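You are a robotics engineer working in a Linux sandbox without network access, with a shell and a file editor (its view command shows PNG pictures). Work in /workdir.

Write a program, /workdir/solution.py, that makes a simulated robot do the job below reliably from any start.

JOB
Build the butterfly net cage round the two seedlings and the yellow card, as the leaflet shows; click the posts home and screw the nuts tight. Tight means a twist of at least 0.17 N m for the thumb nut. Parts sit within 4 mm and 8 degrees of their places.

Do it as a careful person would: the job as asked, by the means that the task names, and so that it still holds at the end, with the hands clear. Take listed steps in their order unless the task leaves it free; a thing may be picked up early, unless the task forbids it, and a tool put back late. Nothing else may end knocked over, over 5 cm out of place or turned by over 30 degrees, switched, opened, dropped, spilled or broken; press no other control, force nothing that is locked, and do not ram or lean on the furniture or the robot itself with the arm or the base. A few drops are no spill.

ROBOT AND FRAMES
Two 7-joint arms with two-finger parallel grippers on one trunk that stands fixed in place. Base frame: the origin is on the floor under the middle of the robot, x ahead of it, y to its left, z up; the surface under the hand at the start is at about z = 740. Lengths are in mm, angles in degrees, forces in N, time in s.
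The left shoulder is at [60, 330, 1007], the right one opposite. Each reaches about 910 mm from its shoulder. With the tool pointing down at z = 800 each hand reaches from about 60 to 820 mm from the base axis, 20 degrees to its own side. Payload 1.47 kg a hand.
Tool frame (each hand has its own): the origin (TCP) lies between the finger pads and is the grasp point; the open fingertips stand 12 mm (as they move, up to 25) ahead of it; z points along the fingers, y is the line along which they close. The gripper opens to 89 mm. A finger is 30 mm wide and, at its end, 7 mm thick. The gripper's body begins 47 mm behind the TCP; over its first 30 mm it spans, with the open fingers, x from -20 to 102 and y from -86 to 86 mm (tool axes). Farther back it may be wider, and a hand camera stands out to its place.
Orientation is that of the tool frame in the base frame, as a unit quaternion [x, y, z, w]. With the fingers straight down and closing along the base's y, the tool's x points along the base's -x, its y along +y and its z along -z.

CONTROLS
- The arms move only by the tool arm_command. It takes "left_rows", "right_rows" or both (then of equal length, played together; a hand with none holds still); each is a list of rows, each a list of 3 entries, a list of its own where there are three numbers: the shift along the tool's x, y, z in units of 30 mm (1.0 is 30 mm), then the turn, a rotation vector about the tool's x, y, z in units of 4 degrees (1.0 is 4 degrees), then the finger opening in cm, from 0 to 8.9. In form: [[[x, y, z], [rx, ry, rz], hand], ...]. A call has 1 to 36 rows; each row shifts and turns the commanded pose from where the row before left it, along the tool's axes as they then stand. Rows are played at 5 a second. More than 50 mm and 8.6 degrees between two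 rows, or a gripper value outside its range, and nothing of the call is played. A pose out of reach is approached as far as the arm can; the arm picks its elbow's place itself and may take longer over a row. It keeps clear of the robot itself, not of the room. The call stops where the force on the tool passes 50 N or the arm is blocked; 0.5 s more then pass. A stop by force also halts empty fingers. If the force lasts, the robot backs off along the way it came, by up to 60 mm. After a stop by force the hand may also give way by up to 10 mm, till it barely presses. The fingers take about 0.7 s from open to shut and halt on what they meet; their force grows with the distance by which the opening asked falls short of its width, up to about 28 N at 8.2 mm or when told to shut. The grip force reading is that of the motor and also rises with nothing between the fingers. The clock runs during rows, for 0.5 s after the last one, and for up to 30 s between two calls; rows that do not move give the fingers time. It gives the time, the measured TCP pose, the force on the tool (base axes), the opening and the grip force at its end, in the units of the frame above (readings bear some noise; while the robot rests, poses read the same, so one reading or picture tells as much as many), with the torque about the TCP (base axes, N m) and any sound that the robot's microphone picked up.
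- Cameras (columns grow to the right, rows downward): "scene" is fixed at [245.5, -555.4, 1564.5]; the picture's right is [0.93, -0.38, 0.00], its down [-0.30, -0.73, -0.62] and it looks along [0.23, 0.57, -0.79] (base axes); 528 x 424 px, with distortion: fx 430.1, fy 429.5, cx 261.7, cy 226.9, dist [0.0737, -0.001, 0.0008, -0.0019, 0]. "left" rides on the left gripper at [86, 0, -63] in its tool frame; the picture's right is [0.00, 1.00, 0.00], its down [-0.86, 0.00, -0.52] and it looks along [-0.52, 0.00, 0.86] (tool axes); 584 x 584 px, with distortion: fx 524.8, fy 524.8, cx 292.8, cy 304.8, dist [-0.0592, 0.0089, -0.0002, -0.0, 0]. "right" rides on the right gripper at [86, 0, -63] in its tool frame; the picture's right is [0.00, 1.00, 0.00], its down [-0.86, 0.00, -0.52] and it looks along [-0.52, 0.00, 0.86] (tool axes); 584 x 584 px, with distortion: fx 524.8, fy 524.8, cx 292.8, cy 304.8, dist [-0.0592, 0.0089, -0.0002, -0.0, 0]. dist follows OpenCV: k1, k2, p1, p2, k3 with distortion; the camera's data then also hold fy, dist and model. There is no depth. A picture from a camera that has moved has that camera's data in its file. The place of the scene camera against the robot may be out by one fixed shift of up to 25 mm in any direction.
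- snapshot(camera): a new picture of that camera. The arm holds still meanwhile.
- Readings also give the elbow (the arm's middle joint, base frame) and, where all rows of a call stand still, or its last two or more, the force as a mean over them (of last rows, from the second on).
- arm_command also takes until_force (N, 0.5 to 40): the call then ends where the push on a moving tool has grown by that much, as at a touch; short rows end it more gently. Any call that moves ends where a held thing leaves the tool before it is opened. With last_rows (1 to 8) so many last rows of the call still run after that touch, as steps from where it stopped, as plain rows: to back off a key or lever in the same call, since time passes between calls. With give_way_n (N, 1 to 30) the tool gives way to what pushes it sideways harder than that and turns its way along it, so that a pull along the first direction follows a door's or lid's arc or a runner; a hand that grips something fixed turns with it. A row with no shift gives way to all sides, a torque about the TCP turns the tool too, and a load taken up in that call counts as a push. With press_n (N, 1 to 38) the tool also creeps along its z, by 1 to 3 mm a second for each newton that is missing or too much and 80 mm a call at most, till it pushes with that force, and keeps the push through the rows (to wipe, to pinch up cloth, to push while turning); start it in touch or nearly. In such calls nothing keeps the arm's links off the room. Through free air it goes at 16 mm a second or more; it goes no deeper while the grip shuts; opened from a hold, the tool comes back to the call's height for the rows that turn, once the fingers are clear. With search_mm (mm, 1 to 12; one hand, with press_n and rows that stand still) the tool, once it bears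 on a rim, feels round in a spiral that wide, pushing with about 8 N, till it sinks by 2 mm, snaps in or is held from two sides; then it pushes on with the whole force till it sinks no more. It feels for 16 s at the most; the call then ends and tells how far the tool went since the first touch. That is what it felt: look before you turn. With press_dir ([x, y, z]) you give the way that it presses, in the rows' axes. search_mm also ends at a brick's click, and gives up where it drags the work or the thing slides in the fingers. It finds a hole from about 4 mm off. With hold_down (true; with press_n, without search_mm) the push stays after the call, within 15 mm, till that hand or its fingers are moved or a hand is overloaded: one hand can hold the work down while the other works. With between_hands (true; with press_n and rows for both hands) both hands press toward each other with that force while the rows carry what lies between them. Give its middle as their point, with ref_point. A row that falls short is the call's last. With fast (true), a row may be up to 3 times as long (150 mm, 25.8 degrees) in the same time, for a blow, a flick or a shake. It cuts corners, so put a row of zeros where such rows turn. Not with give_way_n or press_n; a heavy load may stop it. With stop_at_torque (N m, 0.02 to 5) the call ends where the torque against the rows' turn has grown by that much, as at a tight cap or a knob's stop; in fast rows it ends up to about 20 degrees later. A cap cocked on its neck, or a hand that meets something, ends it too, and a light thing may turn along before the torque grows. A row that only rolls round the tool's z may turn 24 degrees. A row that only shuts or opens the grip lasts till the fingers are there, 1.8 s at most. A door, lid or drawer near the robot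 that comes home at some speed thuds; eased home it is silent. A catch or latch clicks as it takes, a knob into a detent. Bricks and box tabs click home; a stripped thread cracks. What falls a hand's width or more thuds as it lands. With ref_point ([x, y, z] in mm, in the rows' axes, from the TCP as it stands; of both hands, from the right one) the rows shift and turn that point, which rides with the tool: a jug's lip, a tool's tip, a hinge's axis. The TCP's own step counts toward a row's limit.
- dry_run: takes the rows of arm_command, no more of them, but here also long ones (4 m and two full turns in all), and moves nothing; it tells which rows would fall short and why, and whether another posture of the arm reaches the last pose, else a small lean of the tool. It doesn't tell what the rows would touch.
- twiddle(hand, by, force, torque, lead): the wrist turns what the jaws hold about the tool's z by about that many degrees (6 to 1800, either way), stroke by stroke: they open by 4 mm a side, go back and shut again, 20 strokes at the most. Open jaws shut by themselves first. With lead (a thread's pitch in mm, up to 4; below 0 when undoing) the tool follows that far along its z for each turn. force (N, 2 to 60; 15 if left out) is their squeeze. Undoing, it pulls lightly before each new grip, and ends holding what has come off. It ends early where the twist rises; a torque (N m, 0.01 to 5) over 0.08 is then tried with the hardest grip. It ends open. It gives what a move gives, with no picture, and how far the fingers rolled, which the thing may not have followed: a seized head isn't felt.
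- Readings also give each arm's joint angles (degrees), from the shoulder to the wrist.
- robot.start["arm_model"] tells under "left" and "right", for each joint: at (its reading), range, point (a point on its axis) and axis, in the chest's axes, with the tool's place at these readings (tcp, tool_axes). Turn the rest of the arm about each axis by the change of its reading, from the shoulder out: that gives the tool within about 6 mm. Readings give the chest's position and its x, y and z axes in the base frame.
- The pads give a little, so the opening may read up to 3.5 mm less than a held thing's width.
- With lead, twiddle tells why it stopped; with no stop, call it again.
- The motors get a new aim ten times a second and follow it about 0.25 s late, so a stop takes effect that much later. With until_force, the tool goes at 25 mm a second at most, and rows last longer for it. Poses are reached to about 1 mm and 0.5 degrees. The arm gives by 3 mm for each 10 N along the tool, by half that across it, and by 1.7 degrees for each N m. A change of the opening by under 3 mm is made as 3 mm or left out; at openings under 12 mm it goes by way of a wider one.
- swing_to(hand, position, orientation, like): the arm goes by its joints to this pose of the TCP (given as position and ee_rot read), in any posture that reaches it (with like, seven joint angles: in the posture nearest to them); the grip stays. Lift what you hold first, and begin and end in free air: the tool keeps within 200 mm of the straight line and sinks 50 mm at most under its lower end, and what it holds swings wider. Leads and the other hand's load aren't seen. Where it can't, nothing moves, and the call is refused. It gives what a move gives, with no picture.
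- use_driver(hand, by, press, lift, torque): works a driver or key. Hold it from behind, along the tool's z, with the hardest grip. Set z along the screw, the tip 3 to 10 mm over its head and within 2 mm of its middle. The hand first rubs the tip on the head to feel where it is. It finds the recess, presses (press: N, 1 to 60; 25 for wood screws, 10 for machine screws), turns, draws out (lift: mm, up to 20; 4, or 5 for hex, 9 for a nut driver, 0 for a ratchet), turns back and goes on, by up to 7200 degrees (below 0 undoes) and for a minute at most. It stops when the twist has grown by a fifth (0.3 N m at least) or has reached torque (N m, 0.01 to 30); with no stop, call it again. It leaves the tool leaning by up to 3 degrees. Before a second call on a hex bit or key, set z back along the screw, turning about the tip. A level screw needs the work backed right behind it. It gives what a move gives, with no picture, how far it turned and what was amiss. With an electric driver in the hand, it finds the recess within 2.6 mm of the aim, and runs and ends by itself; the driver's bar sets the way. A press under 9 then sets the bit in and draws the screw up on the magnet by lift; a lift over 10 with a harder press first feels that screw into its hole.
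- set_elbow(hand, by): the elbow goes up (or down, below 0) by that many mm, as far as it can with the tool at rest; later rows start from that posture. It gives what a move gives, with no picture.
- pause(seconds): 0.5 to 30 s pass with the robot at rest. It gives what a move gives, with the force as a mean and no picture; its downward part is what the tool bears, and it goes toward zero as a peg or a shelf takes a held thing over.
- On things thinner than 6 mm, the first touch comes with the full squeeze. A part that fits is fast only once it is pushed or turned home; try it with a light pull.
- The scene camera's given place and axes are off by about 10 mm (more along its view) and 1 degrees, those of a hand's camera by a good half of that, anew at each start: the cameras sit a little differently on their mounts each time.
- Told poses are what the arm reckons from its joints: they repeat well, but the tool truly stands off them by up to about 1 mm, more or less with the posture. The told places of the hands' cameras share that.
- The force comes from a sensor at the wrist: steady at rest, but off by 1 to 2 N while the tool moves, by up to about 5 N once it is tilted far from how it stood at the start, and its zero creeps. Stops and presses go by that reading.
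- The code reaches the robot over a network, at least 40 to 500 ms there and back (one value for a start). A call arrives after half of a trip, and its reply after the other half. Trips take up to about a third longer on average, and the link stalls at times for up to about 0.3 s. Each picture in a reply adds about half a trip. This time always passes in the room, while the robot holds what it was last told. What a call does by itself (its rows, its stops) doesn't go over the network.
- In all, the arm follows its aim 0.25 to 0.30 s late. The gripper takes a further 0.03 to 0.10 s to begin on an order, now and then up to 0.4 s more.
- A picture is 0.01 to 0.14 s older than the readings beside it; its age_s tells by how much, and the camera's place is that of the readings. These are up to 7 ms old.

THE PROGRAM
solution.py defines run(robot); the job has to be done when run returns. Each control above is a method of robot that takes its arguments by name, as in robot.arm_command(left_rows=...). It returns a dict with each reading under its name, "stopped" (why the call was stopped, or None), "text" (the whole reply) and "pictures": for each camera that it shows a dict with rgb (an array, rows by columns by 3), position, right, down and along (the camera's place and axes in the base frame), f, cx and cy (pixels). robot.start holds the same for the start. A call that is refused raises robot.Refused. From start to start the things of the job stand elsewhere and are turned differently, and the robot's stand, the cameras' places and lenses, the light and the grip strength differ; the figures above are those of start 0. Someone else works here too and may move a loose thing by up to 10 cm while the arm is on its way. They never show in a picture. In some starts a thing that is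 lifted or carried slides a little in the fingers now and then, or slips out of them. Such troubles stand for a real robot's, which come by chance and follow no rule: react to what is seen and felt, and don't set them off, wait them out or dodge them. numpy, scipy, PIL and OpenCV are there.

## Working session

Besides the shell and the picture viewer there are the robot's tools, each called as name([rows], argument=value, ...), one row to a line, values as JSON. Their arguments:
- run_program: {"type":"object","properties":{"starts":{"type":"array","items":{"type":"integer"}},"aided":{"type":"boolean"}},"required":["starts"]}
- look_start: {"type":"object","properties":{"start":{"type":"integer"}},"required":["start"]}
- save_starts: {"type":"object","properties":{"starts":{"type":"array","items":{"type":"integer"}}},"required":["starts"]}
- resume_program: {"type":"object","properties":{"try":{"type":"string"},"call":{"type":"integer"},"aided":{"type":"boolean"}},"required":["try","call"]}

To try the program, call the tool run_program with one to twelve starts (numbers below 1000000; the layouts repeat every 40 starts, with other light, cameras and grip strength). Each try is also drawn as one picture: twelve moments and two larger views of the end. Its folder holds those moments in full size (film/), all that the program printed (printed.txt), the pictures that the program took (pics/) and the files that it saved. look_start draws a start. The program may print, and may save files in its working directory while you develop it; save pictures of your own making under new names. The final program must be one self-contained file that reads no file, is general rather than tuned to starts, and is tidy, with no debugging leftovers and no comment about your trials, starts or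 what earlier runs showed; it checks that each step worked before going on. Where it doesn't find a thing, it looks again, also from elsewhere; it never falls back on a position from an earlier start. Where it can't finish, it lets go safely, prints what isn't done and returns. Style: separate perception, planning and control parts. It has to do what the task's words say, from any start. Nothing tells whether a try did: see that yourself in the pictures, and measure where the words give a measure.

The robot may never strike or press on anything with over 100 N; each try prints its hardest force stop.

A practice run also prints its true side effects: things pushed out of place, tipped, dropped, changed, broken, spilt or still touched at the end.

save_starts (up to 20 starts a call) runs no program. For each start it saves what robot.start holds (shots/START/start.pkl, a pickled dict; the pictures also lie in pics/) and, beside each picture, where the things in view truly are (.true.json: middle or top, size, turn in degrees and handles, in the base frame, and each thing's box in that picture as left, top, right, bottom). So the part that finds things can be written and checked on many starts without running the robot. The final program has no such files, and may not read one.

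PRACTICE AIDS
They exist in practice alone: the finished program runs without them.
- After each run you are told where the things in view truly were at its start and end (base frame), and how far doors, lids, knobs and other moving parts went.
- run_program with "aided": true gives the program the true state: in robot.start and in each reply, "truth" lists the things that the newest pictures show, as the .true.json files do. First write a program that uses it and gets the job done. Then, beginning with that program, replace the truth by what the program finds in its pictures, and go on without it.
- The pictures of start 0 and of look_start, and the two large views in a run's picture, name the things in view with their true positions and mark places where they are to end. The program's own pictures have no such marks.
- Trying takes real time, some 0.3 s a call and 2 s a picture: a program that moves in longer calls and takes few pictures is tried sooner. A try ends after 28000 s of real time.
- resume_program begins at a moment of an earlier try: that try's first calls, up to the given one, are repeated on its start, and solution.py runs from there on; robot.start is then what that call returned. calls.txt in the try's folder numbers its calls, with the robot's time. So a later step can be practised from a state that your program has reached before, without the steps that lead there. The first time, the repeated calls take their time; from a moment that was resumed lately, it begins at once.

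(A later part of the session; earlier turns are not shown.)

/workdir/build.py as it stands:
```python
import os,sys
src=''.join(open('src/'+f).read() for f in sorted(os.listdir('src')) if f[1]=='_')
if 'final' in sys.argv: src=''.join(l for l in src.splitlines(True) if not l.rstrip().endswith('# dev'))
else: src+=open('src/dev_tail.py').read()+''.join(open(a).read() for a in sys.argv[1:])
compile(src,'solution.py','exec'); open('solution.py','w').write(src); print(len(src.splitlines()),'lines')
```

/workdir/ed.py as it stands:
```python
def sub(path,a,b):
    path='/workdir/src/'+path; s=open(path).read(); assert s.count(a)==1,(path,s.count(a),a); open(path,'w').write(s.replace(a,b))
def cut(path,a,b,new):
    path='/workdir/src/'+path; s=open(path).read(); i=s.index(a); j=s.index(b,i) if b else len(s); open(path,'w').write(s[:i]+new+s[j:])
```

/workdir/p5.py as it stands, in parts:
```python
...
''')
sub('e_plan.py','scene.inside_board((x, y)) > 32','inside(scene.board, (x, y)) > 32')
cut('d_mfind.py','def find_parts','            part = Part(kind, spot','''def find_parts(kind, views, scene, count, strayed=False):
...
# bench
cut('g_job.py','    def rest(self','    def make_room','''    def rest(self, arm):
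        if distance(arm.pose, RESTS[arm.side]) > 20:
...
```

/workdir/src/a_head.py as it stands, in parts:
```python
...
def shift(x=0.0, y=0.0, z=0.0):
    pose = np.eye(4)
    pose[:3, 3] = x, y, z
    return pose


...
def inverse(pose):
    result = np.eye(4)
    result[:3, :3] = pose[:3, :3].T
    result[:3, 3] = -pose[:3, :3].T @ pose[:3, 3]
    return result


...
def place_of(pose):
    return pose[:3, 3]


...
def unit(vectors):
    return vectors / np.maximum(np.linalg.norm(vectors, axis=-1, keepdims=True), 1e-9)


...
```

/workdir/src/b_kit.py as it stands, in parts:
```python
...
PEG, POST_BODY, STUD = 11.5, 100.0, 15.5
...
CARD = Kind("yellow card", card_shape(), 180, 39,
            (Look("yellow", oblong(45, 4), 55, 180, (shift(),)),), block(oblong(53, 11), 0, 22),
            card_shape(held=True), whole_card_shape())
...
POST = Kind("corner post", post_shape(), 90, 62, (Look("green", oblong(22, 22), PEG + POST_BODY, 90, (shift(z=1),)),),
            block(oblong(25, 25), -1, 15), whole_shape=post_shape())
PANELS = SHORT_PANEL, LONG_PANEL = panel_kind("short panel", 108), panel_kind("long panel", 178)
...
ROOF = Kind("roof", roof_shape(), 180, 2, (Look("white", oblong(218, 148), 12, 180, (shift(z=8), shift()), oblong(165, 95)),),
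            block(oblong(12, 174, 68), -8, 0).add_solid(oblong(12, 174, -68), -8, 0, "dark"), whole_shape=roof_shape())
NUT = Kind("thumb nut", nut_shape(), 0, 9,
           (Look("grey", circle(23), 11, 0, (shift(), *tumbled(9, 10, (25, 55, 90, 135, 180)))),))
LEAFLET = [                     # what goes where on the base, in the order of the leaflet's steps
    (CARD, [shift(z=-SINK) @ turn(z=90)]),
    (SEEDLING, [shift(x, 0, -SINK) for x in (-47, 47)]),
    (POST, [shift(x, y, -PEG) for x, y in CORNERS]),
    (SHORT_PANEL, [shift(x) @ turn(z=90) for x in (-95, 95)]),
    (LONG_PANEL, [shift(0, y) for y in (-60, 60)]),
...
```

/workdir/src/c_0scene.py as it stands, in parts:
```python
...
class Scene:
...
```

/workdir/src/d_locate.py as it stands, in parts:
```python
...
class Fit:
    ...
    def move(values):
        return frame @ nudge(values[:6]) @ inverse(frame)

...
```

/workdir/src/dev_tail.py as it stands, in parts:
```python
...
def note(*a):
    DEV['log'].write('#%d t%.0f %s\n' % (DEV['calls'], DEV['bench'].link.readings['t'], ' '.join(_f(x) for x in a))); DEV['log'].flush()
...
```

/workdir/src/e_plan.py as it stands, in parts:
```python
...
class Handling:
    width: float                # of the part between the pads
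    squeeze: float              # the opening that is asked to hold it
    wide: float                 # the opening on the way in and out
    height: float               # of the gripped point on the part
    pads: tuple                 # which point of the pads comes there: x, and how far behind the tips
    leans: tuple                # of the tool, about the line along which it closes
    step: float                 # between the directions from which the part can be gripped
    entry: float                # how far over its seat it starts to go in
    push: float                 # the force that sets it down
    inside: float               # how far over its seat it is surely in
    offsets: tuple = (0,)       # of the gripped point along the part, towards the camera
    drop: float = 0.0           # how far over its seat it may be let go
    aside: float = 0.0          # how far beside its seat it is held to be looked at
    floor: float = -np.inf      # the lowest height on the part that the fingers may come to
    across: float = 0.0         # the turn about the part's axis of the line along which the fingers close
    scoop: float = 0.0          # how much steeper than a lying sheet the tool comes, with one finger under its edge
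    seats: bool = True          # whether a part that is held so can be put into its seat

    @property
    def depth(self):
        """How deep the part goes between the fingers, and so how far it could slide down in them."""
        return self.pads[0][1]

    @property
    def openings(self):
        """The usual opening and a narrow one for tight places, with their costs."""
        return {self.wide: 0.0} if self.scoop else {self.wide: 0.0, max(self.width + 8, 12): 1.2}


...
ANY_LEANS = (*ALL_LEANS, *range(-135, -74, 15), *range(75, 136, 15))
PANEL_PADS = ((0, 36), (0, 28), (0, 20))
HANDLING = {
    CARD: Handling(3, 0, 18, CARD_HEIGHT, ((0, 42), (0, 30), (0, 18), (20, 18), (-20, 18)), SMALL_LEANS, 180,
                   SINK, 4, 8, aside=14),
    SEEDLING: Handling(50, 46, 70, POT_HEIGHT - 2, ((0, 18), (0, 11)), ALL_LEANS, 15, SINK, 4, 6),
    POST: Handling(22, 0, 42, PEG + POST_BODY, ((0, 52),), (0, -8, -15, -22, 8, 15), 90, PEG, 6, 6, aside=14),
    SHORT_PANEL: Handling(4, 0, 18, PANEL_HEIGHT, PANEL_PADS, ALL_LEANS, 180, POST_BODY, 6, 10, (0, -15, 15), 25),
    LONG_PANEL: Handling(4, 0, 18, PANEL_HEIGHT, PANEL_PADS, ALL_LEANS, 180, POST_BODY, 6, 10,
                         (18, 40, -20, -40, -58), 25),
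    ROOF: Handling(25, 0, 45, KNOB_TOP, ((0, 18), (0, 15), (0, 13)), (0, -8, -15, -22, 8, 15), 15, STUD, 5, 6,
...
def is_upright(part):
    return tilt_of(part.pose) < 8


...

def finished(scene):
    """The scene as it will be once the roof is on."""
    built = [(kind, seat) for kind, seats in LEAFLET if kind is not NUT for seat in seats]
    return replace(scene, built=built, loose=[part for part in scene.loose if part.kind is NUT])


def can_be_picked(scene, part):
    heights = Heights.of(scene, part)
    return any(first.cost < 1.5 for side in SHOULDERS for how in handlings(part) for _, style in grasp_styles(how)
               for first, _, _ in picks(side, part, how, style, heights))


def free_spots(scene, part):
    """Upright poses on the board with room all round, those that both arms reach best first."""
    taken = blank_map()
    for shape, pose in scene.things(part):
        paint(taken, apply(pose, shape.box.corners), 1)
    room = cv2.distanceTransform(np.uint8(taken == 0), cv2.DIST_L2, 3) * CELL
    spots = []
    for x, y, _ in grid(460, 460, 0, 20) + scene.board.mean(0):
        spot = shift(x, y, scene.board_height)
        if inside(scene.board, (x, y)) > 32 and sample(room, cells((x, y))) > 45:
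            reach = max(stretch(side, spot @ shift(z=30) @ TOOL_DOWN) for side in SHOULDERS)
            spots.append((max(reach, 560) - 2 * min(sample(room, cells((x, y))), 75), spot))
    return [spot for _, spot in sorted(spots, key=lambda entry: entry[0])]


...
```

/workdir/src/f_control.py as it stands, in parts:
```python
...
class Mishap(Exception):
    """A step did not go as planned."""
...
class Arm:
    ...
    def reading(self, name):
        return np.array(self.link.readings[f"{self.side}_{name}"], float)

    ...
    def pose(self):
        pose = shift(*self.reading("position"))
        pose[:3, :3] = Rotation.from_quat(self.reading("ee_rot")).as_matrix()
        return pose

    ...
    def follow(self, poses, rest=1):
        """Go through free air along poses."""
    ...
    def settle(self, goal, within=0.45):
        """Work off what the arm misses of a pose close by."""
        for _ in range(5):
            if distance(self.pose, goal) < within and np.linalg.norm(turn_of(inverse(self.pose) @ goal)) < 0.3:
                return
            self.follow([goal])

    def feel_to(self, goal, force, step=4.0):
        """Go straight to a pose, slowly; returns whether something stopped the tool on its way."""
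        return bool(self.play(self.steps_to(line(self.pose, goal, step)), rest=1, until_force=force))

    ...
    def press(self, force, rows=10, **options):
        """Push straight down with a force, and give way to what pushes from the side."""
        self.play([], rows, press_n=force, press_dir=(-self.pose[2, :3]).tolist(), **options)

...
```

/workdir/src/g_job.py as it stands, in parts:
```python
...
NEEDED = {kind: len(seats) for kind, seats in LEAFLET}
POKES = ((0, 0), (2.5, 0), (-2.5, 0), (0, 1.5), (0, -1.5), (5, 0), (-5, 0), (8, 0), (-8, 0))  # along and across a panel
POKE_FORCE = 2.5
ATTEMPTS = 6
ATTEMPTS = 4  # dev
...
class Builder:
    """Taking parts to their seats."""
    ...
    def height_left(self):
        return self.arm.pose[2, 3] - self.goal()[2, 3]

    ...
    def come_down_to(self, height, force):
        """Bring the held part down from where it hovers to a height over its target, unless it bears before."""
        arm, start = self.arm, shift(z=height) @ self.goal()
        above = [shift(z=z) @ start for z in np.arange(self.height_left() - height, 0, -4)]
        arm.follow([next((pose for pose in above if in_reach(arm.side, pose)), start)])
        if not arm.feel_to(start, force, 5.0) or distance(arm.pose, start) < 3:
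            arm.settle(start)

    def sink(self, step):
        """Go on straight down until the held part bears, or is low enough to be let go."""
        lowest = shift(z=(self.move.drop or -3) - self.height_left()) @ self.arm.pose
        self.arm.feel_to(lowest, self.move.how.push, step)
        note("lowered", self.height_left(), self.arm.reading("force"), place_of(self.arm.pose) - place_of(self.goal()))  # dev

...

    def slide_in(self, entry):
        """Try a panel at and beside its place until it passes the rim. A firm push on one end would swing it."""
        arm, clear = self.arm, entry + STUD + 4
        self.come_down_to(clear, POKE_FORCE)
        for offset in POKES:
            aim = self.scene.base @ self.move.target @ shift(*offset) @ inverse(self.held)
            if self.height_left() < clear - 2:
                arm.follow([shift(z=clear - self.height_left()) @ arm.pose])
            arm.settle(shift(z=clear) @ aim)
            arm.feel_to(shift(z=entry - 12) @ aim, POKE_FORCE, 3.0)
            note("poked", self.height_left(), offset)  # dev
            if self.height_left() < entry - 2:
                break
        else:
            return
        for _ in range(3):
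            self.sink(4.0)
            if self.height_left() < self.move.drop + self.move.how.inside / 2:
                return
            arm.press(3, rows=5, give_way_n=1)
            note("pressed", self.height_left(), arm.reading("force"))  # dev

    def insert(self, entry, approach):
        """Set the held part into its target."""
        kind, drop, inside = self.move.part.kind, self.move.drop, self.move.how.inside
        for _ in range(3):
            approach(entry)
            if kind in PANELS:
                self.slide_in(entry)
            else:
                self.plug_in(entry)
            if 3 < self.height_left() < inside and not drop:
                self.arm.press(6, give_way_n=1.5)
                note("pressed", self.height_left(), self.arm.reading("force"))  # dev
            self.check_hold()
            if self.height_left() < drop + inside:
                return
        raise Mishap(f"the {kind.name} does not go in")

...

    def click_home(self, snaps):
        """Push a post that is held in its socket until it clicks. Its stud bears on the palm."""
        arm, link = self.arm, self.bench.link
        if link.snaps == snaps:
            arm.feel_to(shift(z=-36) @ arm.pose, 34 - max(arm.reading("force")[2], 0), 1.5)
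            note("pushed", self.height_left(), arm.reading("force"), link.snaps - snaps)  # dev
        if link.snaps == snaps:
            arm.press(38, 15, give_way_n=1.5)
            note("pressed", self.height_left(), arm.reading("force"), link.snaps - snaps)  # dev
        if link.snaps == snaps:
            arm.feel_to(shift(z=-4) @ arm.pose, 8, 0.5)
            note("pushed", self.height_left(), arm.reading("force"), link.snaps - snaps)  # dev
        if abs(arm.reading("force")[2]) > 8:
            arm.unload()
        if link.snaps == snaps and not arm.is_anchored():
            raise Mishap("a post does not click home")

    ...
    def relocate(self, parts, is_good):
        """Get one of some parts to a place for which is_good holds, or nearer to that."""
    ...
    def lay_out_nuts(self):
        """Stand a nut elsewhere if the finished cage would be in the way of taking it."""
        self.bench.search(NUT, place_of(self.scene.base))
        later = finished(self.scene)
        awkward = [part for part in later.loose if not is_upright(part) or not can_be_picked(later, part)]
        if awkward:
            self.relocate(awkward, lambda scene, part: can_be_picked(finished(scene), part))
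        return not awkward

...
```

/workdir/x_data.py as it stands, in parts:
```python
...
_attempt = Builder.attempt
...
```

```bash
cd /workdir; python3 - <<'E'
from ed import *
sub('e_plan.py','''    floor: float = -np.inf ''','''    pokes: tuple = ()           # offsets at which it is tried, if sliding over the rim would swing it
    floor: float = -np.inf ''')
sub('e_plan.py','''PANEL_PADS = ((0, 36), (0, 28), (0, 20))
''','''PANEL_PADS = ((0, 36), (0, 28), (0, 20))
PANEL_POKES = ((0, 0), (2.5, 0), (-2.5, 0), (0, 1.5), (0, -1.5), (5, 0), (-5, 0), (8, 0), (-8, 0))
POST_POKES = tuple(sorted(itertools.product(np.arange(-2.8, 3, 1.4), repeat=2), key=np.linalg.norm)[:21])
''')
sub('e_plan.py','''90, PEG, 6, 6, aside=14),''','''90, PEG, 6, 6,
                   aside=14, pokes=POST_POKES),''')
sub('e_plan.py','''POST_BODY, 6, 10, (0, -15, 15), 25),''','''POST_BODY, 6, 10,
                          (0, -15, 15), 25, pokes=PANEL_POKES),''')
sub('e_plan.py','''(18, 40, -20, -40, -58), 25),''','''(18, 40, -20, -40, -58), 25, pokes=PANEL_POKES),''')
cut('g_job.py','POKES = ((0, 0)','ATTEMPTS = 6','')
cut('g_job.py','    def slide_in(self, entry):','    def insert(self','''    def poke_in(self, entry):
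        """Try a part at and beside its place until it passes the rim. A firm push on one end would swing a panel."""
        arm, how = self.arm, self.move.how
        clear, force = (entry + STUD + 4, 2.5) if self.move.part.kind in PANELS else (entry + 3, how.push)
        self.come_down_to(clear, force)
        for offset in how.pokes:
            aim = self.scene.base @ self.move.target @ shift(*offset) @ inverse(self.held)
            if self.height_left() < clear - 1:
                arm.follow([shift(z=clear - self.height_left()) @ arm.pose])
            arm.settle(shift(z=clear) @ aim)
            arm.feel_to(shift(z=max(entry - 12, 0)) @ aim, force, 2.5)
            note("poked", self.height_left(), offset)  # dev
            if self.height_left() < entry - 0.7 * force:
                break
        else:
            return
        for _ in range(3):
            self.sink(4.0 if self.height_left() > 10 else 2.0)
            if self.height_left() < self.move.drop + how.inside / 2:
                return
            arm.press(force, rows=5, give_way_n=1)
            note("pressed", self.height_left(), arm.reading("force"))  # dev

''')
sub('g_job.py','''            if kind in PANELS:
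                self.slide_in(entry)''','''            if self.move.how.pokes:
                self.poke_in(entry)''')
cut('g_job.py','    def click_home(self','        if link.snaps == snaps:\n            arm.press(38','''    def click_home(self, snaps):
        """Push a post that is held in its socket until it clicks. Its stud bears on the palm."""
        arm, link = self.arm, self.bench.link
        home = (self.scene.base @ self.move.target @ self.move.grasp)[2, 3]
        if link.snaps == snaps:
            arm.feel_to(shift(z=home - 35 - arm.pose[2, 3]) @ arm.pose, 34 - max(arm.reading("force")[2], 0), 1.5)
            note("pushed", self.height_left(), arm.reading("force"), link.snaps - snaps)  # dev
        if link.snaps == snaps and arm.pose[2, 3] < home - 18:
            raise Mishap("a post gives way in the fingers")
''')
E
grep -n "pokes\|POKE" src/*.py | cut -c1-140; grep -h -E " pushed | pressed " runs/049*/log.txt | grep pushed | awk '{print $4, $NF}' | sort -n | tr '\n' ';'; grep -B22 -A12 "examined thumb nut \[0.96 0.84/43\]" runs/049_start250/log.txt | head -0; grep -n -E "found thumb|take thumb|examined thumb|held \[" runs/049_start250/log.txt | cut -c1-120 | grep -v held
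```

```text
src/e_plan.py:129:    pokes: tuple = ()           # offsets at which it is tried, if sliding over the rim would swing it
src/e_plan.py:150:PANEL_POKES = ((0, 0), (2.5, 0), (-2.5, 0), (0, 1.5), (0, -1.5), (5, 0), (-5, 0), (8, 0), (-8, 0))
src/e_plan.py:151:POST_POKES = tuple(sorted(itertools.product(np.arange(-2.8, 3, 1.4), repeat=2), key=np.linalg.norm)[:21])
src/e_plan.py:157:                   aside=14, pokes=POST_POKES),
src/e_plan.py:159:                          (0, -15, 15), 25, pokes=PANEL_POKES),
src/e_plan.py:161:                         (18, 40, -20, -40, -58), 25, pokes=PANEL_POKES),
src/g_job.py:391:        for offset in how.pokes:
src/g_job.py:414:            if self.move.how.pokes:
-49.86 0;-46.96 0;-13.52 1;-9.05 1;-8.92 1;-6.76 1;-6.29 1;-5.87 1;-5.74 1;-5.40 1;-5.29 1;-5.24 1;-5.10 1;-5.08 1;-5.06 1;-4.93 1;-4.73 1;-4.69 1;-4.68 1;-4.61 1;-4.49 1;-4.40 1;-4.37 1;-4.34 1;-4.33 1;-4.28 1;-4.27 1;-4.21 1;-4.01 1;-4.00 1;-3.97 1;-3.85 1;-3.80 1;-2.89 1;-2.76 1;-1.74 1;-1.46 1;-1.04 1;-0.30 1;-0.28 1;0.10 1;0.17 1;0.35 1;0.40 1;0.41 1;0.42 1;0.50 1;0.75 1;17:#84 t93 found thumb nut [529.5 312.1 759.1] 0
18:#84 t93 found thumb nut [603.4 355.5 759.1] 0
19:#84 t93 found thumb nut [776.1 165.6 759.1] 0
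20:#84 t93 found thumb nut [471.9  65.1 759.1] 0
144:#610 t884 take thumb nut left 0.10 [526.8 312.1 778.2] 180.00 [-0. -8.  0.]
145:#615 t905 examined thumb nut [0.87 0.78/39] [-1.5  1.3  0. ] [0. 0. 0.]
177:#781 t1175 take thumb nut right 0.20 [469.8  63.5 778.2] -144.00 [ 4.7 -6.5  0. ]
178:#786 t1184 examined thumb nut [0.96 0.84/43] [-3.   0.5  0. ] [0. 0. 0.]
181:#805 t1215 take thumb nut right 0.20 [467.3  63.4 778.2] -126.00 [ 6.5 -4.7  0. ]
182:#811 t1234 examined thumb nut [0.19 0.20/8] [0.5 2.2 0. ] [0. 0. 0.]
185:#843 t1279 found thumb nut [536.2   5.6 759.1] 0
187:#844 t1279 take thumb nut left 0.60 [602.3 355.5 781. ] 180.00 [ -0. -22.   0.]
188:#849 t1295 examined thumb nut [0.95 0.84/41] [-1.3  0.8  0. ] [0. 0. 0.]
217:#1000 t1548 take thumb nut right 1.30 [529.2   5.6 779.9] 180.00 [ -0. -38.   0.]
218:#1007 t1561 examined thumb nut [0.93 0.80/40] [-0.3 -0.8  0. ] [0. 0. 0.]
243:#1131 t1795 take thumb nut left 1.60 [773.2 174.5 778.9] 108.00 [-42.8 -13.9   0. ]
244:#1138 t1805 examined thumb nut [0.75 0.64/32] [-1.3 -0.5  0. ] [0. 0. 0.]
```

```bash
cd /workdir; python3 - <<'E'
from ed import *
sub('e_plan.py','''def free_spots(scene, part):''','''def stays_handy(scene, nut):
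    """Whether a nut can still be taken once the roof is on, even if the cage has shifted towards it."""
    towards = 15 * unit((nut.middle - place_of(scene.base)) * [1, 1, 0])
    later = Scene(shift(*towards) @ scene.base, scene.board, scene.holders,
                  [part for part in scene.loose if part.kind is NUT],
                  [(kind, seat) for kind, seats in LEAFLET if kind is not NUT for seat in seats])
    return is_upright(nut) and can_be_picked(later, nut)


def free_spots(scene, part):''')
cut('e_plan.py','def finished(scene):','def can_be_picked','')
cut('g_job.py','        later = finished(self.scene)','        return not awkward','''        awkward = [part for part in self.scene.loose if part.kind is NUT and not stays_handy(self.scene, part)]
        if awkward:
            self.relocate(awkward, stays_handy)
''')
E
cat x_data.py x_cfg.py; cat src/c_0scene.py | sed -n 1,98p
```

```text
import random
_take, _travel, _check = Builder.take, Bench.travel, Builder.check_seat
class Stop(Exception): pass
def plan_drops(robot):
    rng = random.Random(int(sum(robot.start['left_position']) * 10) + SEED)
    DEV['rng'] = rng; DEV['drops'] = {}
    for kinds, n in KINDS_TO_DROP:
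        DEV['drops'][kinds] = rng.randrange(n)
def take(self, move):
    _take(self, move); DEV['builder'] = self
    for kinds in list(DEV['drops']):
        if move.part.kind in kinds:
            DEV['drops'][kinds] -= 1
            if DEV['drops'][kinds] < 0: del DEV['drops'][kinds]; DEV['drop'] = min(1.0, DEV['rng'].uniform(0.15, 1.15))
def travel(self, arm, goal):
    if DEV.get('drop') and len(arm.load):
        f = DEV.pop('drop'); way = self.way_over(arm, goal, self.heights())
        steps = arm.steps_to([p for a, b in zip([arm.pose, *way], way) for p in line(a, b)]) + [shift()] * 3
        n = max(1, int(f * (len(steps) - 2))); rows = arm.rows(steps[:n]); order = arm.order; arm.order = arm.opening + 9
        rows += arm.rows(steps[n:n + 2])
        for i in range(0, len(rows), 36): self.link.call('arm_command', **{f'{arm.side}_rows': rows[i:i + 36]})
        arm.play([], rest=3); arm.set_fingers(order)
        b = DEV['builder']; note('DROPPED', b.move.part.kind.name, f, place_of(arm.pose @ b.held))
        if not COLLECT: raise Mishap('dropped on purpose')
        where = place_of(arm.pose @ b.held); kind = b.move.part.kind; held = arm.pose @ b.held; b.let_go()
        target = np.array([*where[:2], 790.]); first = self.nearest_arms(target)[0]
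        for by, lean in ((-60, 0), (0, -31), (60, 0), (0, -60)):
            v = self.look_at(first, target, 380, attitude(easy_yaw(first.side, target) + by, lean))
            if v: keep(v, 'drop', self.scene, kind, held, None)
        if not DEV['drops']: raise Stop()
        self.scene.built.append((Kind('none', Shape().add_solid(oblong(1, 1), -5, -4), 0, 0, ()), None)) if False else None
        raise Skip()
    _travel(self, arm, goal)
class Skip(Exception): pass
_attempt = Builder.attempt
def attempt(self, step, *a):
    try: _attempt(self, step, *a)
    except Skip: pass
Builder.take, Bench.travel, Builder.attempt = take, travel, attempt
_run2 = _run
def _run(robot):
    plan_drops(robot)
    try: _run2(robot)
    except Stop: pass

SEED, COLLECT = 2, True
KINDS_TO_DROP = [((CARD,), 1), ((POST,), 4)]
Builder.check_seat = lambda *a: None
Builder.lay_out_nuts = lambda *a: True


# ======================================================================================
# The scene: what is known of the things on the table
# ======================================================================================

CELL, MAP_CORNER, MAP_SIZE = 2.0, np.array([100.0, -750.0]), (460, 760)     # maps are seen from above


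def cells(points):
    """Column and row of points on a map."""
    return (np.asarray(points)[..., :2] - MAP_CORNER) / CELL


def blank_map(value=0.0):
    return np.full(MAP_SIZE[::-1], value, np.float32)


def paint(chart, points, value):
    cv2.fillConvexPoly(chart, cv2.convexHull(np.int32(np.round(cells(points) * 16))), float(value), shift=4)


def inside(corners, point):
    """How far inside an outline a point lies, seen from above."""
    return cv2.pointPolygonTest(np.float32(corners[:, :2]), (float(point[0]), float(point[1])), True)


def disc(radius):
    size = 2 * int(round(radius / CELL)) + 1
    return cv2.getStructuringElement(cv2.MORPH_ELLIPSE, (size, size))


@dataclass(eq=False)
class Part:
    kind: Kind
    pose: np.ndarray

    @property
    def middle(self):
        return apply(self.pose, [0, 0, self.kind.middle])


@dataclass
class Scene:
    base: np.ndarray
    board: np.ndarray = None                        # the corners of its top
    holders: list = field(default_factory=list)     # (shape, pose)
    loose: list = field(default_factory=list)       # parts that are still to be used
    built: list = field(default_factory=list)       # (kind, seat on the base)

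    @property
    def board_height(self):
        return self.board[0, 2]

    def cage_top(self):
        """The corners of the level on the cage that a part can lie on."""
        if any(kind is ROOF for kind, _ in self.built):
            return apply(self.base, level(oblong(218, 148), POST_BODY + ROOF_PLATE))
        return apply(self.base, level(oblong(230, 160), 0))

    def ground(self, point):
        if inside(self.cage_top(), point) > 0:
            return self.cage_top()[0, 2]
        return self.board_height - (BOARD_HEIGHT if inside(self.board, point) < 0 else 0)

    def cage(self):
        return [(BASE.shape, self.base)] + [(kind.shape, self.base @ seat) for kind, seat in self.built]

    def around_cage(self, without=None):
        return self.holders + [(part.kind.shape, part.pose) for part in self.loose if part is not without]

    def things(self, without=None):
        return self.cage() + self.around_cage(without)

    def without(self, part):
        return replace(self, loose=[other for other in self.loose if other is not part])

    def depths(self, points):
        """How deep points lie in known parts."""
        depths = np.full(len(points), -np.inf)
        for shape, pose in replace(self, holders=[]).things()[1:]:
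            local = apply(inverse(pose), points)
            for planes in (solid.planes for solid in shape.solids if solid.tint):
                depths = np.maximum(depths, -np.max(local @ planes[:, :3].T + planes[:, 3], 1))
        return depths

    def free_levels(self, margin):
        """The heights at which parts may lie, each with a map of where: round the cage and on it."""
        around, on_cage = blank_map(), blank_map()
        paint(around, self.board, 1)
        around = cv2.dilate(around, disc(margin))
        paint(on_cage, self.cage_top(), 1)
        for chart, height in ((around, self.board_height), (on_cage, self.cage_top()[0, 2])):
            for shape, pose in replace(self, holders=[]).things():
                for corners in (apply(pose, solid.corners) for solid in shape.solids if solid.tint):
                    if chart is around or corners[:, 2].max() > height + 9:
                        paint(chart, corners, 0)
            yield height, chart
```

```bash
cd /workdir; cat > x_cfg.py <<'E'

SEED, COLLECT = 5, False
KINDS_TO_DROP = [((CARD,), 1), ((POST,), 4), (PANELS, 4), ((ROOF,), 1)]
Builder.lay_out_nuts = lambda *a: True
_complete = Builder.complete_seat
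Builder.complete_seat = lambda self, kind, seat: True if kind is NUT else _complete(self, kind, seat)
def attempt2(self, step, *a):
    try: _attempt(self, step, *a)
    except Mishap as m: print('STEP FAILED', a[0].name); note('STEP FAILED', a[0].name)
Builder.attempt = attempt2
ATTEMPTS = 3.1
_run3 = run
def run(robot):
    _run3(robot)
    raise SystemError('end of the drop test')
E
python3 build.py x_data.py x_cfg.py
```

```text
2587 lines
```

run_program(starts=[252,253,254,255,256,257,258,259], aided=true)

```text
start 252: the program crashed; ended at 1555 s after 884 calls; force stops 0; side effects: none; picture: runs/051_start252/film.png
truly, at the start (base frame, mm): yellow pest card middle [589.0, -285.0, 789.0], turned -90.0 degrees; cauliflower seedling middle [539.0, 270.0, 794.0], turned -90.0 degrees; cauliflower seedling middle [441.0, 81.0, 794.0], turned -98.0 degrees; long net panel middle [729.0, -190.0, 799.0], turned -90.0 degrees; long net panel middle [674.0, -190.0, 799.0], turned -90.0 degrees; short net panel middle [619.0, -155.0, 799.0], turned -90.0 degrees; short net panel middle [564.0, -155.0, 799.0], turned -90.0 degrees; net roof middle [679.0, 355.0, 771.0], turned -90.0 degrees; corner post middle [479.0, -90.0, 814.0], turned -90.0 degrees; corner post middle [479.0, -155.0, 814.0], turned -90.0 degrees; corner post middle [479.0, -220.0, 814.0], turned -90.0 degrees; corner post middle [479.0, -285.0, 814.0], turned -90.0 degrees; thumb nut middle [404.0, 209.0, 752.0], turned -94.0 degrees; thumb nut middle [403.0, 395.0, 752.0], turned -90.0 degrees; thumb nut middle [503.0, 348.0, 757.0], turned -114.0 degrees; thumb nut middle [575.0, 427.0, 757.0], turned -125.0 degrees
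truly, at the end (base frame, mm): yellow pest card middle [609.0, 83.0, 794.0], turned 0.0 degrees; cauliflower seedling middle [610.0, 38.0, 799.0], turned -150.0 degrees; cauliflower seedling middle [610.0, 133.0, 799.0], turned -68.0 degrees; long net panel middle [550.0, 86.0, 817.0], turned 90.0 degrees; long net panel middle [669.0, 87.0, 817.0], turned -90.0 degrees; short net panel middle [607.0, 180.0, 817.0], turned 2.0 degrees; short net panel middle [610.0, -8.0, 817.0], turned -180.0 degrees; net roof middle [674.0, 306.0, 772.0], turned -91.0 degrees; corner post middle [550.0, -9.0, 820.0], turned -90.0 degrees; corner post middle [669.0, 181.0, 820.0], turned 0.0 degrees; corner post middle [513.0, -221.0, 763.0], turned 58.0 degrees; corner post middle [670.0, -9.0, 820.0], turned -90.0 degrees; thumb nut middle [404.0, 209.0, 752.0], turned -94.0 degrees; thumb nut middle [403.0, 395.0, 752.0], turned -90.0 degrees; thumb nut middle [503.0, 349.0, 757.0], turned -114.0 degrees; thumb nut middle [575.0, 427.0, 757.0], turned -125.0 degrees
Trying again: dropped on purpose.
Trying again: dropped on purpose.
Planning again: a corner post is not where it was.
Trying again: no corner post can be got at.
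Trying again: no corner post can be got at.
Trying again: no corner post can be got at.
Trying again: no corner post can be got at.
STEP FAILED corner post
Trying again: dropped on purpose.
Trying again: dropped on purpose.
Trying again: no roof can be got at.
Trying again: no roof can be got at.
Trying again: no roof can be got at.
STEP FAILED roof
The cage is built.
Traceback (most recent call last):
  File "solution.py", line 2587, in run
    raise SystemError('end of the drop test')
SystemError: end of the drop test

start 253: the program crashed; ended at 1645 s after 890 calls; force stops 1, the hardest at 72 N; side effects: none; picture: runs/051_start253/film.png
truly, at the start (base frame, mm): yellow pest card middle [539.0, -435.0, 789.0], turned -90.0 degrees; cauliflower seedling middle [480.0, 109.0, 794.0], turned -80.0 degrees; cauliflower seedling middle [407.0, 228.0, 794.0], turned -126.0 degrees; long net panel middle [679.0, -340.0, 799.0], turned -90.0 degrees; long net panel middle [624.0, -340.0, 799.0], turned -90.0 degrees; short net panel middle [569.0, -305.0, 799.0], turned -90.0 degrees; short net panel middle [514.0, -305.0, 799.0], turned -90.0 degrees; net roof middle [629.0, 205.0, 771.0], turned -90.0 degrees; corner post middle [429.0, -240.0, 814.0], turned -90.0 degrees; corner post middle [429.0, -305.0, 814.0], turned -90.0 degrees; corner post middle [429.0, -370.0, 814.0], turned -90.0 degrees; corner post middle [429.0, -435.0, 814.0], turned -90.0 degrees; thumb nut middle [359.0, -44.0, 750.0], turned -9.0 degrees; thumb nut middle [411.0, 333.0, 757.0], turned -83.0 degrees; thumb nut middle [480.0, 374.0, 750.0], turned 0.0 degrees; thumb nut middle [360.0, 67.0, 751.0], turned -42.0 degrees
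truly, at the end (base frame, mm): yellow pest card middle [519.0, -30.0, 769.0], turned 147.0 degrees; cauliflower seedling middle [575.0, -22.0, 799.0], turned -63.0 degrees; cauliflower seedling middle [571.0, -115.0, 799.0], turned -173.0 degrees; long net panel middle [513.0, -65.0, 820.0], turned 89.0 degrees; long net panel middle [575.0, -312.0, 774.0], turned -77.0 degrees; short net panel middle [570.0, -162.0, 818.0], turned 179.0 degrees; short net panel middle [574.0, 27.0, 817.0], turned 179.0 degrees; net roof middle [671.0, 66.0, 846.0], turned -97.0 degrees; corner post middle [635.0, 26.0, 820.0], turned -1.0 degrees; corner post middle [510.0, -161.0, 820.0], turned -91.0 degrees; corner post middle [515.0, 29.0, 819.0], turned 89.0 degrees; corner post middle [630.0, -164.0, 820.0], turned -1.0 degrees; thumb nut middle [359.0, -44.0, 750.0], turned -8.0 degrees; thumb nut middle [413.0, 334.0, 757.0], turned -83.0 degrees; thumb nut middle [361.0, 67.0, 751.0], turned -37.0 degrees
Trying again: dropped on purpose.
Trying again: the yellow card is not in the fingers.
Planning again: a yellow card has to be taken in another way.
STEP FAILED yellow card
Trying again: dropped on purpose.
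Trying again: dropped on purpose.
Trying again: the long panel is not in the fingers.
Planning again: a long panel is not where it was.
Trying again: the long panel is not in the fingers.
STEP FAILED long panel
Planning again: a long panel has to be taken in another way.
Trying again: the long panel is not in the fingers.
Planning again: a long panel has to be taken in another way.
Trying again: dropped on purpose.
Trying again: no hand can look there.
Trying again: no hand can look there.
Trying again: no hand can look there.
STEP FAILED roof
The cage is built.
Traceback (most recent call last):
  File "solution.py", line 2587, in run
    raise SystemError('end of the drop test')
SystemError: end of the drop test

start 254: the program crashed; ended at 3064 s after 1800 calls; force stops 1, the hardest at 50 N; side effects: none; picture: runs/051_start254/film.png
truly, at the start (base frame, mm): yellow pest card middle [489.0, -285.0, 789.0], turned -90.0 degrees; cauliflower seedling middle [452.0, 250.0, 794.0], turned -135.0 degrees; cauliflower seedling middle [337.0, 96.0, 794.0], turned -131.0 degrees; long net panel middle [629.0, -190.0, 799.0], turned -90.0 degrees; long net panel middle [574.0, -190.0, 799.0], turned -90.0 degrees; short net panel middle [519.0, -155.0, 799.0], turned -90.0 degrees; short net panel middle [464.0, -155.0, 799.0], turned -90.0 degrees; net roof middle [579.0, 355.0, 771.0], turned -90.0 degrees; corner post middle [379.0, -90.0, 814.0], turned -90.0 degrees; corner post middle [379.0, -155.0, 814.0], turned -90.0 degrees; corner post middle [379.0, -220.0, 814.0], turned -90.0 degrees; corner post middle [379.0, -285.0, 814.0], turned -90.0 degrees; thumb nut middle [342.0, 508.0, 757.0], turned 32.0 degrees; thumb nut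 middle [465.0, 368.0, 757.0], turned 75.0 degrees; thumb nut middle [338.0, 251.0, 757.0], turned 26.0 degrees; thumb nut middle [454.0, 444.0, 757.0], turned -45.0 degrees
truly, at the end (base frame, mm): yellow pest card middle [493.0, -147.0, 757.0], turned 0.0 degrees; cauliflower seedling middle [516.0, 34.0, 799.0], turned -180.0 degrees; cauliflower seedling middle [517.0, 128.0, 799.0], turned -131.0 degrees; long net panel middle [576.0, 81.0, 817.0], turned -90.0 degrees; long net panel middle [682.0, 256.0, 753.0], turned 85.0 degrees; short net panel middle [516.0, -13.0, 817.0], turned 0.0 degrees; short net panel middle [517.0, 175.0, 817.0], turned 0.0 degrees; net roof middle [532.0, 158.0, 888.0], turned -91.0 degrees; corner post middle [456.0, -14.0, 820.0], turned 90.0 degrees; corner post middle [457.0, 176.0, 820.0], turned 0.0 degrees; corner post middle [577.0, 176.0, 820.0], turned 0.0 degrees; corner post middle [576.0, -14.0, 820.0], turned -90.0 degrees; thumb nut middle [343.0, 507.0, 757.0], turned 32.0 degrees; thumb nut middle [466.0, 367.0, 757.0], turned 75.0 degrees; thumb nut middle [339.0, 250.0, 757.0], turned 26.0 degrees; thumb nut middle [455.0, 443.0, 757.0], turned -45.0 degrees
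Trying again: dropped on purpose.
Trying again: no yellow card can be got at.
Trying again: no yellow card can be got at.
Trying again: no yellow card can be got at.
STEP FAILED yellow card
Trying again: dropped on purpose.
Planning again: a corner post is not where it was.
Planning again: a corner post has to be taken in another way.
Trying again: dropped on purpose.
Trying again: the long panel does not go in.
Putting it back failed: the long panel does not go in.
Planning again: a long panel is not where it was.
Planning again: a long panel is not where it was.
Planning again: a long panel is not where it was.
Planning again: a long panel is not where it was.
Planning again: a long panel is not where it was.
Planning again: a long panel is not where it was.
STEP FAILED long panel
Trying again: dropped on purpose.
Trying again: no roof can be got at.
Trying again: no roof can be got at.
Trying again: no roof can be got at.
STEP FAILED roof
The cage is built.
Traceback (most recent call last):
  File "solution.py", line 2587, in run
    raise SystemError('end of the drop test')
SystemError: end of the drop test

start 255: the program crashed; ended at 2694 s after 1552 calls; force stops 2, the hardest at 50 N; side effects: none; picture: runs/051_start255/film.png
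truly, at the start (base frame, mm): yellow pest card middle [439.0, -285.0, 789.0], turned -90.0 degrees; cauliflower seedling middle [389.0, 270.0, 794.0], turned -90.0 degrees; cauliflower seedling middle [332.0, 107.0, 794.0], turned -141.0 degrees; long net panel middle [579.0, -190.0, 799.0], turned -90.0 degrees; long net panel middle [524.0, -190.0, 799.0], turned -90.0 degrees; short net panel middle [469.0, -155.0, 799.0], turned -90.0 degrees; short net panel middle [414.0, -155.0, 799.0], turned -90.0 degrees; net roof middle [529.0, 355.0, 771.0], turned -90.0 degrees; corner post middle [329.0, -90.0, 814.0], turned -90.0 degrees; corner post middle [329.0, -155.0, 814.0], turned -90.0 degrees; corner post middle [329.0, -220.0, 814.0], turned -90.0 degrees; corner post middle [329.0, -285.0, 814.0], turned -90.0 degrees; thumb nut middle [293.0, -4.0, 757.0], turned 146.0 degrees; thumb nut middle [258.0, 216.0, 750.0], turned 106.0 degrees; thumb nut middle [283.0, 390.0, 757.0], turned -13.0 degrees; thumb nut middle [316.0, 476.0, 757.0], turned 40.0 degrees
truly, at the end (base frame, mm): yellow pest card middle [478.0, 181.0, 770.0], turned -7.0 degrees; cauliflower seedling middle [516.0, 80.0, 791.0], turned -86.0 degrees; cauliflower seedling middle [476.0, 41.0, 799.0], turned -153.0 degrees; long net panel middle [598.0, -179.0, 799.0], turned -88.0 degrees; long net panel middle [571.0, -347.0, 759.0], turned 112.0 degrees; short net panel middle [477.0, -6.0, 817.0], turned 1.0 degrees; short net panel middle [474.0, 184.0, 821.0], turned 1.0 degrees; net roof middle [520.0, 314.0, 774.0], turned -90.0 degrees; corner post middle [414.0, 182.0, 820.0], turned -89.0 degrees; corner post middle [534.0, 185.0, 820.0], turned 1.0 degrees; corner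 post middle [538.0, -5.0, 820.0], turned -89.0 degrees; thumb nut middle [306.0, -2.0, 757.0], turned 147.0 degrees; thumb nut middle [262.0, 216.0, 747.0], turned 111.0 degrees; thumb nut middle [286.0, 392.0, 757.0], turned -12.0 degrees; thumb nut middle [317.0, 479.0, 757.0], turned 42.0 degrees
Trying again: dropped on purpose.
Trying again: the yellow card is not in the fingers.
Trying again: the yellow card is not in the fingers.
STEP FAILED yellow card
Trying again: dropped on purpose.
Trying again: the long panel does not go in.
Trying again: dropped on purpose.
Trying again: the long panel does not go in.
Putting it back failed: the right arm did not get there: stopped in row 3 (right hand): the force on the tool passed its limit at 50 N (the readings are from after the stop); the commanded pose is now the measured one.
Trying again: the long panel does not go in.
Putting it back failed: the long panel does not go in.
STEP FAILED long panel
Trying again: the long panel is not in the fingers.
Trying again: the long panel is not in the fingers.
Planning again: a long panel is not where it was.
Trying again: the long panel is not in the fingers.
STEP FAILED long panel
Trying again: dropped on purpose.
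Trying again: no roof can be got at.
Trying again: no roof can be got at.
Trying again: no roof can be got at.
STEP FAILED roof
Not done: 1 x seedling.
Traceback (most recent call last):
  File "solution.py", line 2587, in run
    raise SystemError('end of the drop test')
SystemError: end of the drop test

start 256: the program crashed; ended at 2145 s after 1384 calls; force stops 1, the hardest at 51 N; side effects: none; picture: runs/051_start256/film.png
truly, at the start (base frame, mm): yellow pest card middle [489.0, -335.0, 789.0], turned -90.0 degrees; cauliflower seedling middle [444.0, 190.0, 794.0], turned 171.0 degrees; cauliflower seedling middle [360.0, 22.0, 794.0], turned -48.0 degrees; long net panel middle [629.0, -240.0, 799.0], turned -90.0 degrees; long net panel middle [574.0, -240.0, 799.0], turned -90.0 degrees; short net panel middle [519.0, -205.0, 799.0], turned -90.0 degrees; short net panel middle [464.0, -205.0, 799.0], turned -90.0 degrees; net roof middle [579.0, 305.0, 771.0], turned -90.0 degrees; corner post middle [379.0, -140.0, 814.0], turned -90.0 degrees; corner post middle [379.0, -205.0, 814.0], turned -90.0 degrees; corner post middle [379.0, -270.0, 814.0], turned -90.0 degrees; corner post middle [379.0, -335.0, 814.0], turned -90.0 degrees; thumb nut middle [370.0, -55.0, 757.0], turned -177.0 degrees; thumb nut middle [470.0, 423.0, 757.0], turned -79.0 degrees; thumb nut middle [306.0, 280.0, 752.0], turned -91.0 degrees; thumb nut middle [412.0, 372.0, 757.0], turned 12.0 degrees
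truly, at the end (base frame, mm): yellow pest card middle [540.0, 136.0, 769.0], turned -6.0 degrees; cauliflower seedling middle [514.0, -15.0, 799.0], turned 126.0 degrees; cauliflower seedling middle [499.0, 64.0, 796.0], turned -38.0 degrees; long net panel middle [469.0, -177.0, 773.0], turned 2.0 degrees; long net panel middle [574.0, 33.0, 818.0], turned -90.0 degrees; short net panel middle [514.0, 127.0, 820.0], turned -180.0 degrees; short net panel middle [513.0, -62.0, 817.0], turned 0.0 degrees; net roof middle [524.0, 89.0, 892.0], turned -93.0 degrees; corner post middle [454.0, -63.0, 820.0], turned 0.0 degrees; corner post middle [454.0, 127.0, 820.0], turned 0.0 degrees; corner post middle [574.0, 127.0, 821.0], turned 0.0 degrees; corner post middle [574.0, -63.0, 820.0], turned -90.0 degrees; thumb nut middle [371.0, -56.0, 757.0], turned -177.0 degrees; thumb nut middle [470.0, 422.0, 757.0], turned -79.0 degrees; thumb nut middle [306.0, 280.0, 752.0], turned -91.0 degrees; thumb nut middle [412.0, 371.0, 757.0], turned 12.0 degrees
Trying again: dropped on purpose.
Planning again: a yellow card has to be taken in another way.
Trying again: the yellow card is not in the fingers.
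Trying again: the yellow card is not in the fingers.
STEP FAILED yellow card
Trying again: dropped on purpose.
Trying again: dropped on purpose.
Trying again: the long panel is not in the fingers.
Planning again: a long panel is not where it was.
Trying again: the long panel is not in the fingers.
STEP FAILED long panel
Trying again: dropped on purpose.
Trying again: no roof can be got at.
Trying again: no roof can be got at.
Trying again: no roof can be got at.
STEP FAILED roof
Not done: 1 x seedling.
Traceback (most recent call last):
  File "solution.py", line 2587, in run
    raise SystemError('end of the drop test')
SystemError: end of the drop test

start 257: the program crashed; ended at 1422 s after 874 calls; force stops 1, the hardest at 56 N; side effects: none; picture: runs/051_start257/film.png
truly, at the start (base frame, mm): yellow pest card middle [539.0, -385.0, 789.0], turned -90.0 degrees; cauliflower seedling middle [489.0, 170.0, 794.0], turned -90.0 degrees; cauliflower seedling middle [405.0, 409.0, 794.0], turned -138.0 degrees; long net panel middle [679.0, -290.0, 799.0], turned -90.0 degrees; long net panel middle [624.0, -290.0, 799.0], turned -90.0 degrees; short net panel middle [569.0, -255.0, 799.0], turned -90.0 degrees; short net panel middle [514.0, -255.0, 799.0], turned -90.0 degrees; net roof middle [629.0, 255.0, 771.0], turned -90.0 degrees; corner post middle [429.0, -190.0, 814.0], turned -90.0 degrees; corner post middle [429.0, -255.0, 814.0], turned -90.0 degrees; corner post middle [429.0, -320.0, 814.0], turned -90.0 degrees; corner post middle [429.0, -385.0, 814.0], turned -90.0 degrees; thumb nut middle [486.0, 418.0, 752.0], turned -154.0 degrees; thumb nut middle [478.0, 259.0, 757.0], turned -146.0 degrees; thumb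 nut middle [421.0, 104.0, 757.0], turned 12.0 degrees; thumb nut middle [383.0, 171.0, 757.0], turned 158.0 degrees
truly, at the end (base frame, mm): yellow pest card middle [543.0, -266.0, 757.0], turned 180.0 degrees; cauliflower seedling middle [570.0, 31.0, 799.0], turned -75.0 degrees; cauliflower seedling middle [570.0, -62.0, 799.0], turned 147.0 degrees; long net panel middle [510.0, -16.0, 817.0], turned 90.0 degrees; long net panel middle [629.0, -17.0, 817.0], turned -90.0 degrees; short net panel middle [570.0, 79.0, 817.0], turned 180.0 degrees; short net panel middle [569.0, -110.0, 817.0], turned 180.0 degrees; net roof middle [620.0, 221.0, 771.0], turned -92.0 degrees; corner post middle [630.0, 79.0, 820.0], turned 90.0 degrees; corner post middle [629.0, -111.0, 820.0], turned 180.0 degrees; corner post middle [509.0, -110.0, 820.0], turned -90.0 degrees; corner post middle [510.0, 80.0, 820.0], turned 90.0 degrees; thumb nut middle [487.0, 418.0, 752.0], turned -153.0 degrees; thumb nut middle [480.0, 260.0, 757.0], turned -146.0 degrees; thumb nut middle [423.0, 105.0, 757.0], turned 12.0 degrees; thumb nut middle [385.0, 172.0, 757.0], turned 158.0 degrees
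Trying again: dropped on purpose.
Planning again: a yellow card is not where it was.
Trying again: no yellow card can be got at.
Trying again: no yellow card can be got at.
STEP FAILED yellow card
Trying again: dropped on purpose.
Trying again: dropped on purpose.
Trying again: the long panel is not in the fingers.
Trying again: the long panel is not in the fingers.
Trying again: dropped on purpose.
Trying again: no roof can be got at.
Trying again: no roof can be got at.
Trying again: no roof can be got at.
STEP FAILED roof
The cage is built.
Traceback (most recent call last):
  File "solution.py", line 2587, in run
    raise SystemError('end of the drop test')
SystemError: end of the drop test

start 258: the program crashed; ended at 1944 s after 996 calls; force stops 1, the hardest at 50 N; side effects: none; picture: runs/051_start258/film.png
truly, at the start (base frame, mm): yellow pest card middle [489.0, -235.0, 789.0], turned -90.0 degrees; cauliflower seedling middle [439.0, 320.0, 794.0], turned -90.0 degrees; cauliflower seedling middle [461.0, 512.0, 794.0], turned 92.0 degrees; long net panel middle [629.0, -140.0, 799.0], turned -90.0 degrees; long net panel middle [574.0, -140.0, 799.0], turned -90.0 degrees; short net panel middle [519.0, -105.0, 799.0], turned -90.0 degrees; short net panel middle [464.0, -105.0, 799.0], turned -90.0 degrees; net roof middle [579.0, 405.0, 771.0], turned -90.0 degrees; corner post middle [379.0, -40.0, 814.0], turned -90.0 degrees; corner post middle [379.0, -105.0, 814.0], turned -90.0 degrees; corner post middle [379.0, -170.0, 814.0], turned -90.0 degrees; corner post middle [379.0, -235.0, 814.0], turned -90.0 degrees; thumb nut middle [322.0, 279.0, 757.0], turned -88.0 degrees; thumb nut middle [418.0, 427.0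, 757.0], turned -169.0 degrees; thumb nut middle [309.0, 427.0, 750.0], turned 89.0 degrees; thumb nut middle [362.0, 347.0, 757.0], turned 59.0 degrees
truly, at the end (base frame, mm): yellow pest card middle [344.0, 157.0, 751.0], turned -167.0 degrees; cauliflower seedling middle [526.0, 170.0, 799.0], turned -66.0 degrees; cauliflower seedling middle [522.0, 77.0, 799.0], turned -10.0 degrees; long net panel middle [464.0, 127.0, 817.0], turned -93.0 degrees; long net panel middle [583.0, 122.0, 818.0], turned -93.0 degrees; short net panel middle [366.0, -57.0, 764.0], turned -126.0 degrees; short net panel middle [527.0, 218.0, 817.0], turned -3.0 degrees; net roof middle [555.0, 345.0, 777.0], turned -92.0 degrees; corner post middle [468.0, 221.0, 819.0], turned -3.0 degrees; corner post middle [588.0, 216.0, 821.0], turned -3.0 degrees; corner post middle [555.0, 279.0, 761.0], turned -95.0 degrees; thumb nut middle [318.0, 278.0, 757.0], turned -88.0 degrees; thumb nut middle [413.0, 427.0, 757.0], turned -169.0 degrees; thumb nut middle [303.0, 426.0, 750.0], turned 88.0 degrees; thumb nut middle [358.0, 346.0, 757.0], turned 59.0 degrees
Trying again: dropped on purpose.
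Trying again: the yellow card is not in the fingers.
Trying again: the yellow card is not in the fingers.
STEP FAILED yellow card
Planning again: a seedling is not where it was.
Trying again: dropped on purpose.
Planning again: a corner post is not where it was.
Trying again: no corner post can be got at.
Trying again: no corner post can be got at.
Trying again: no corner post can be got at.
STEP FAILED corner post
Trying again: the long panel does not go in.
Trying again: dropped on purpose.
Trying again: dropped on purpose.
Trying again: no roof can be got at.
Trying again: no roof can be got at.
Trying again: no roof can be got at.
STEP FAILED roof
The cage is built.
Traceback (most recent call last):
  File "solution.py", line 2587, in run
    raise SystemError('end of the drop test')
SystemError: end of the drop test

start 259: the program crashed; ended at 1265 s after 856 calls; force stops 1, the hardest at 55 N; side effects: none; picture: runs/051_start259/film.png
truly, at the start (base frame, mm): yellow pest card middle [639.0, -335.0, 789.0], turned -90.0 degrees; cauliflower seedling middle [558.0, 200.0, 794.0], turned -36.0 degrees; cauliflower seedling middle [527.0, 451.0, 794.0], turned -63.0 degrees; long net panel middle [779.0, -240.0, 799.0], turned -90.0 degrees; long net panel middle [724.0, -240.0, 799.0], turned -90.0 degrees; short net panel middle [669.0, -205.0, 799.0], turned -90.0 degrees; short net panel middle [614.0, -205.0, 799.0], turned -90.0 degrees; net roof middle [729.0, 305.0, 771.0], turned -90.0 degrees; corner post middle [529.0, -140.0, 814.0], turned -90.0 degrees; corner post middle [529.0, -205.0, 814.0], turned -90.0 degrees; corner post middle [529.0, -270.0, 814.0], turned -90.0 degrees; corner post middle [529.0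, -335.0, 814.0], turned -90.0 degrees; thumb nut middle [476.0, 198.0, 757.0], turned -76.0 degrees; thumb nut middle [502.0, 313.0, 757.0], turned -85.0 degrees; thumb nut middle [474.0, 94.0, 757.0], turned -121.0 degrees; thumb nut middle [595.0, 388.0, 757.0], turned 156.0 degrees
truly, at the end (base frame, mm): yellow pest card middle [665.0, 36.0, 794.0], turned 0.0 degrees; cauliflower seedling middle [666.0, -15.0, 799.0], turned -96.0 degrees; cauliflower seedling middle [667.0, 80.0, 799.0], turned -18.0 degrees; long net panel middle [606.0, 33.0, 817.0], turned -90.0 degrees; long net panel middle [725.0, 33.0, 817.0], turned -90.0 degrees; short net panel middle [613.0, -152.0, 773.0], turned -90.0 degrees; short net panel middle [665.0, -61.0, 817.0], turned 180.0 degrees; net roof middle [667.0, 33.0, 881.0], turned -90.0 degrees; corner post middle [726.0, -62.0, 820.0], turned 180.0 degrees; corner post middle [726.0, 128.0, 820.0], turned 0.0 degrees; corner post middle [606.0, -62.0, 820.0], turned 180.0 degrees; corner post middle [606.0, 128.0, 820.0], turned 0.0 degrees; thumb nut middle [477.0, 199.0, 757.0], turned -76.0 degrees; thumb nut middle [504.0, 313.0, 757.0], turned -85.0 degrees; thumb nut middle [474.0, 95.0, 757.0], turned -121.0 degrees; thumb nut middle [597.0, 388.0, 757.0], turned 155.0 degrees
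Trying again: dropped on purpose.
Trying again: dropped on purpose.
Trying again: dropped on purpose.
Trying again: the hand met something on its way to a part.
Planning again: a short panel is not where it was.
Planning again: a short panel has to be taken in another way.
STEP FAILED short panel
Trying again: dropped on purpose.
The cage is built.
Traceback (most recent call last):
  File "solution.py", line 2587, in run
    raise SystemError('end of the drop test')
SystemError: end of the drop test
```

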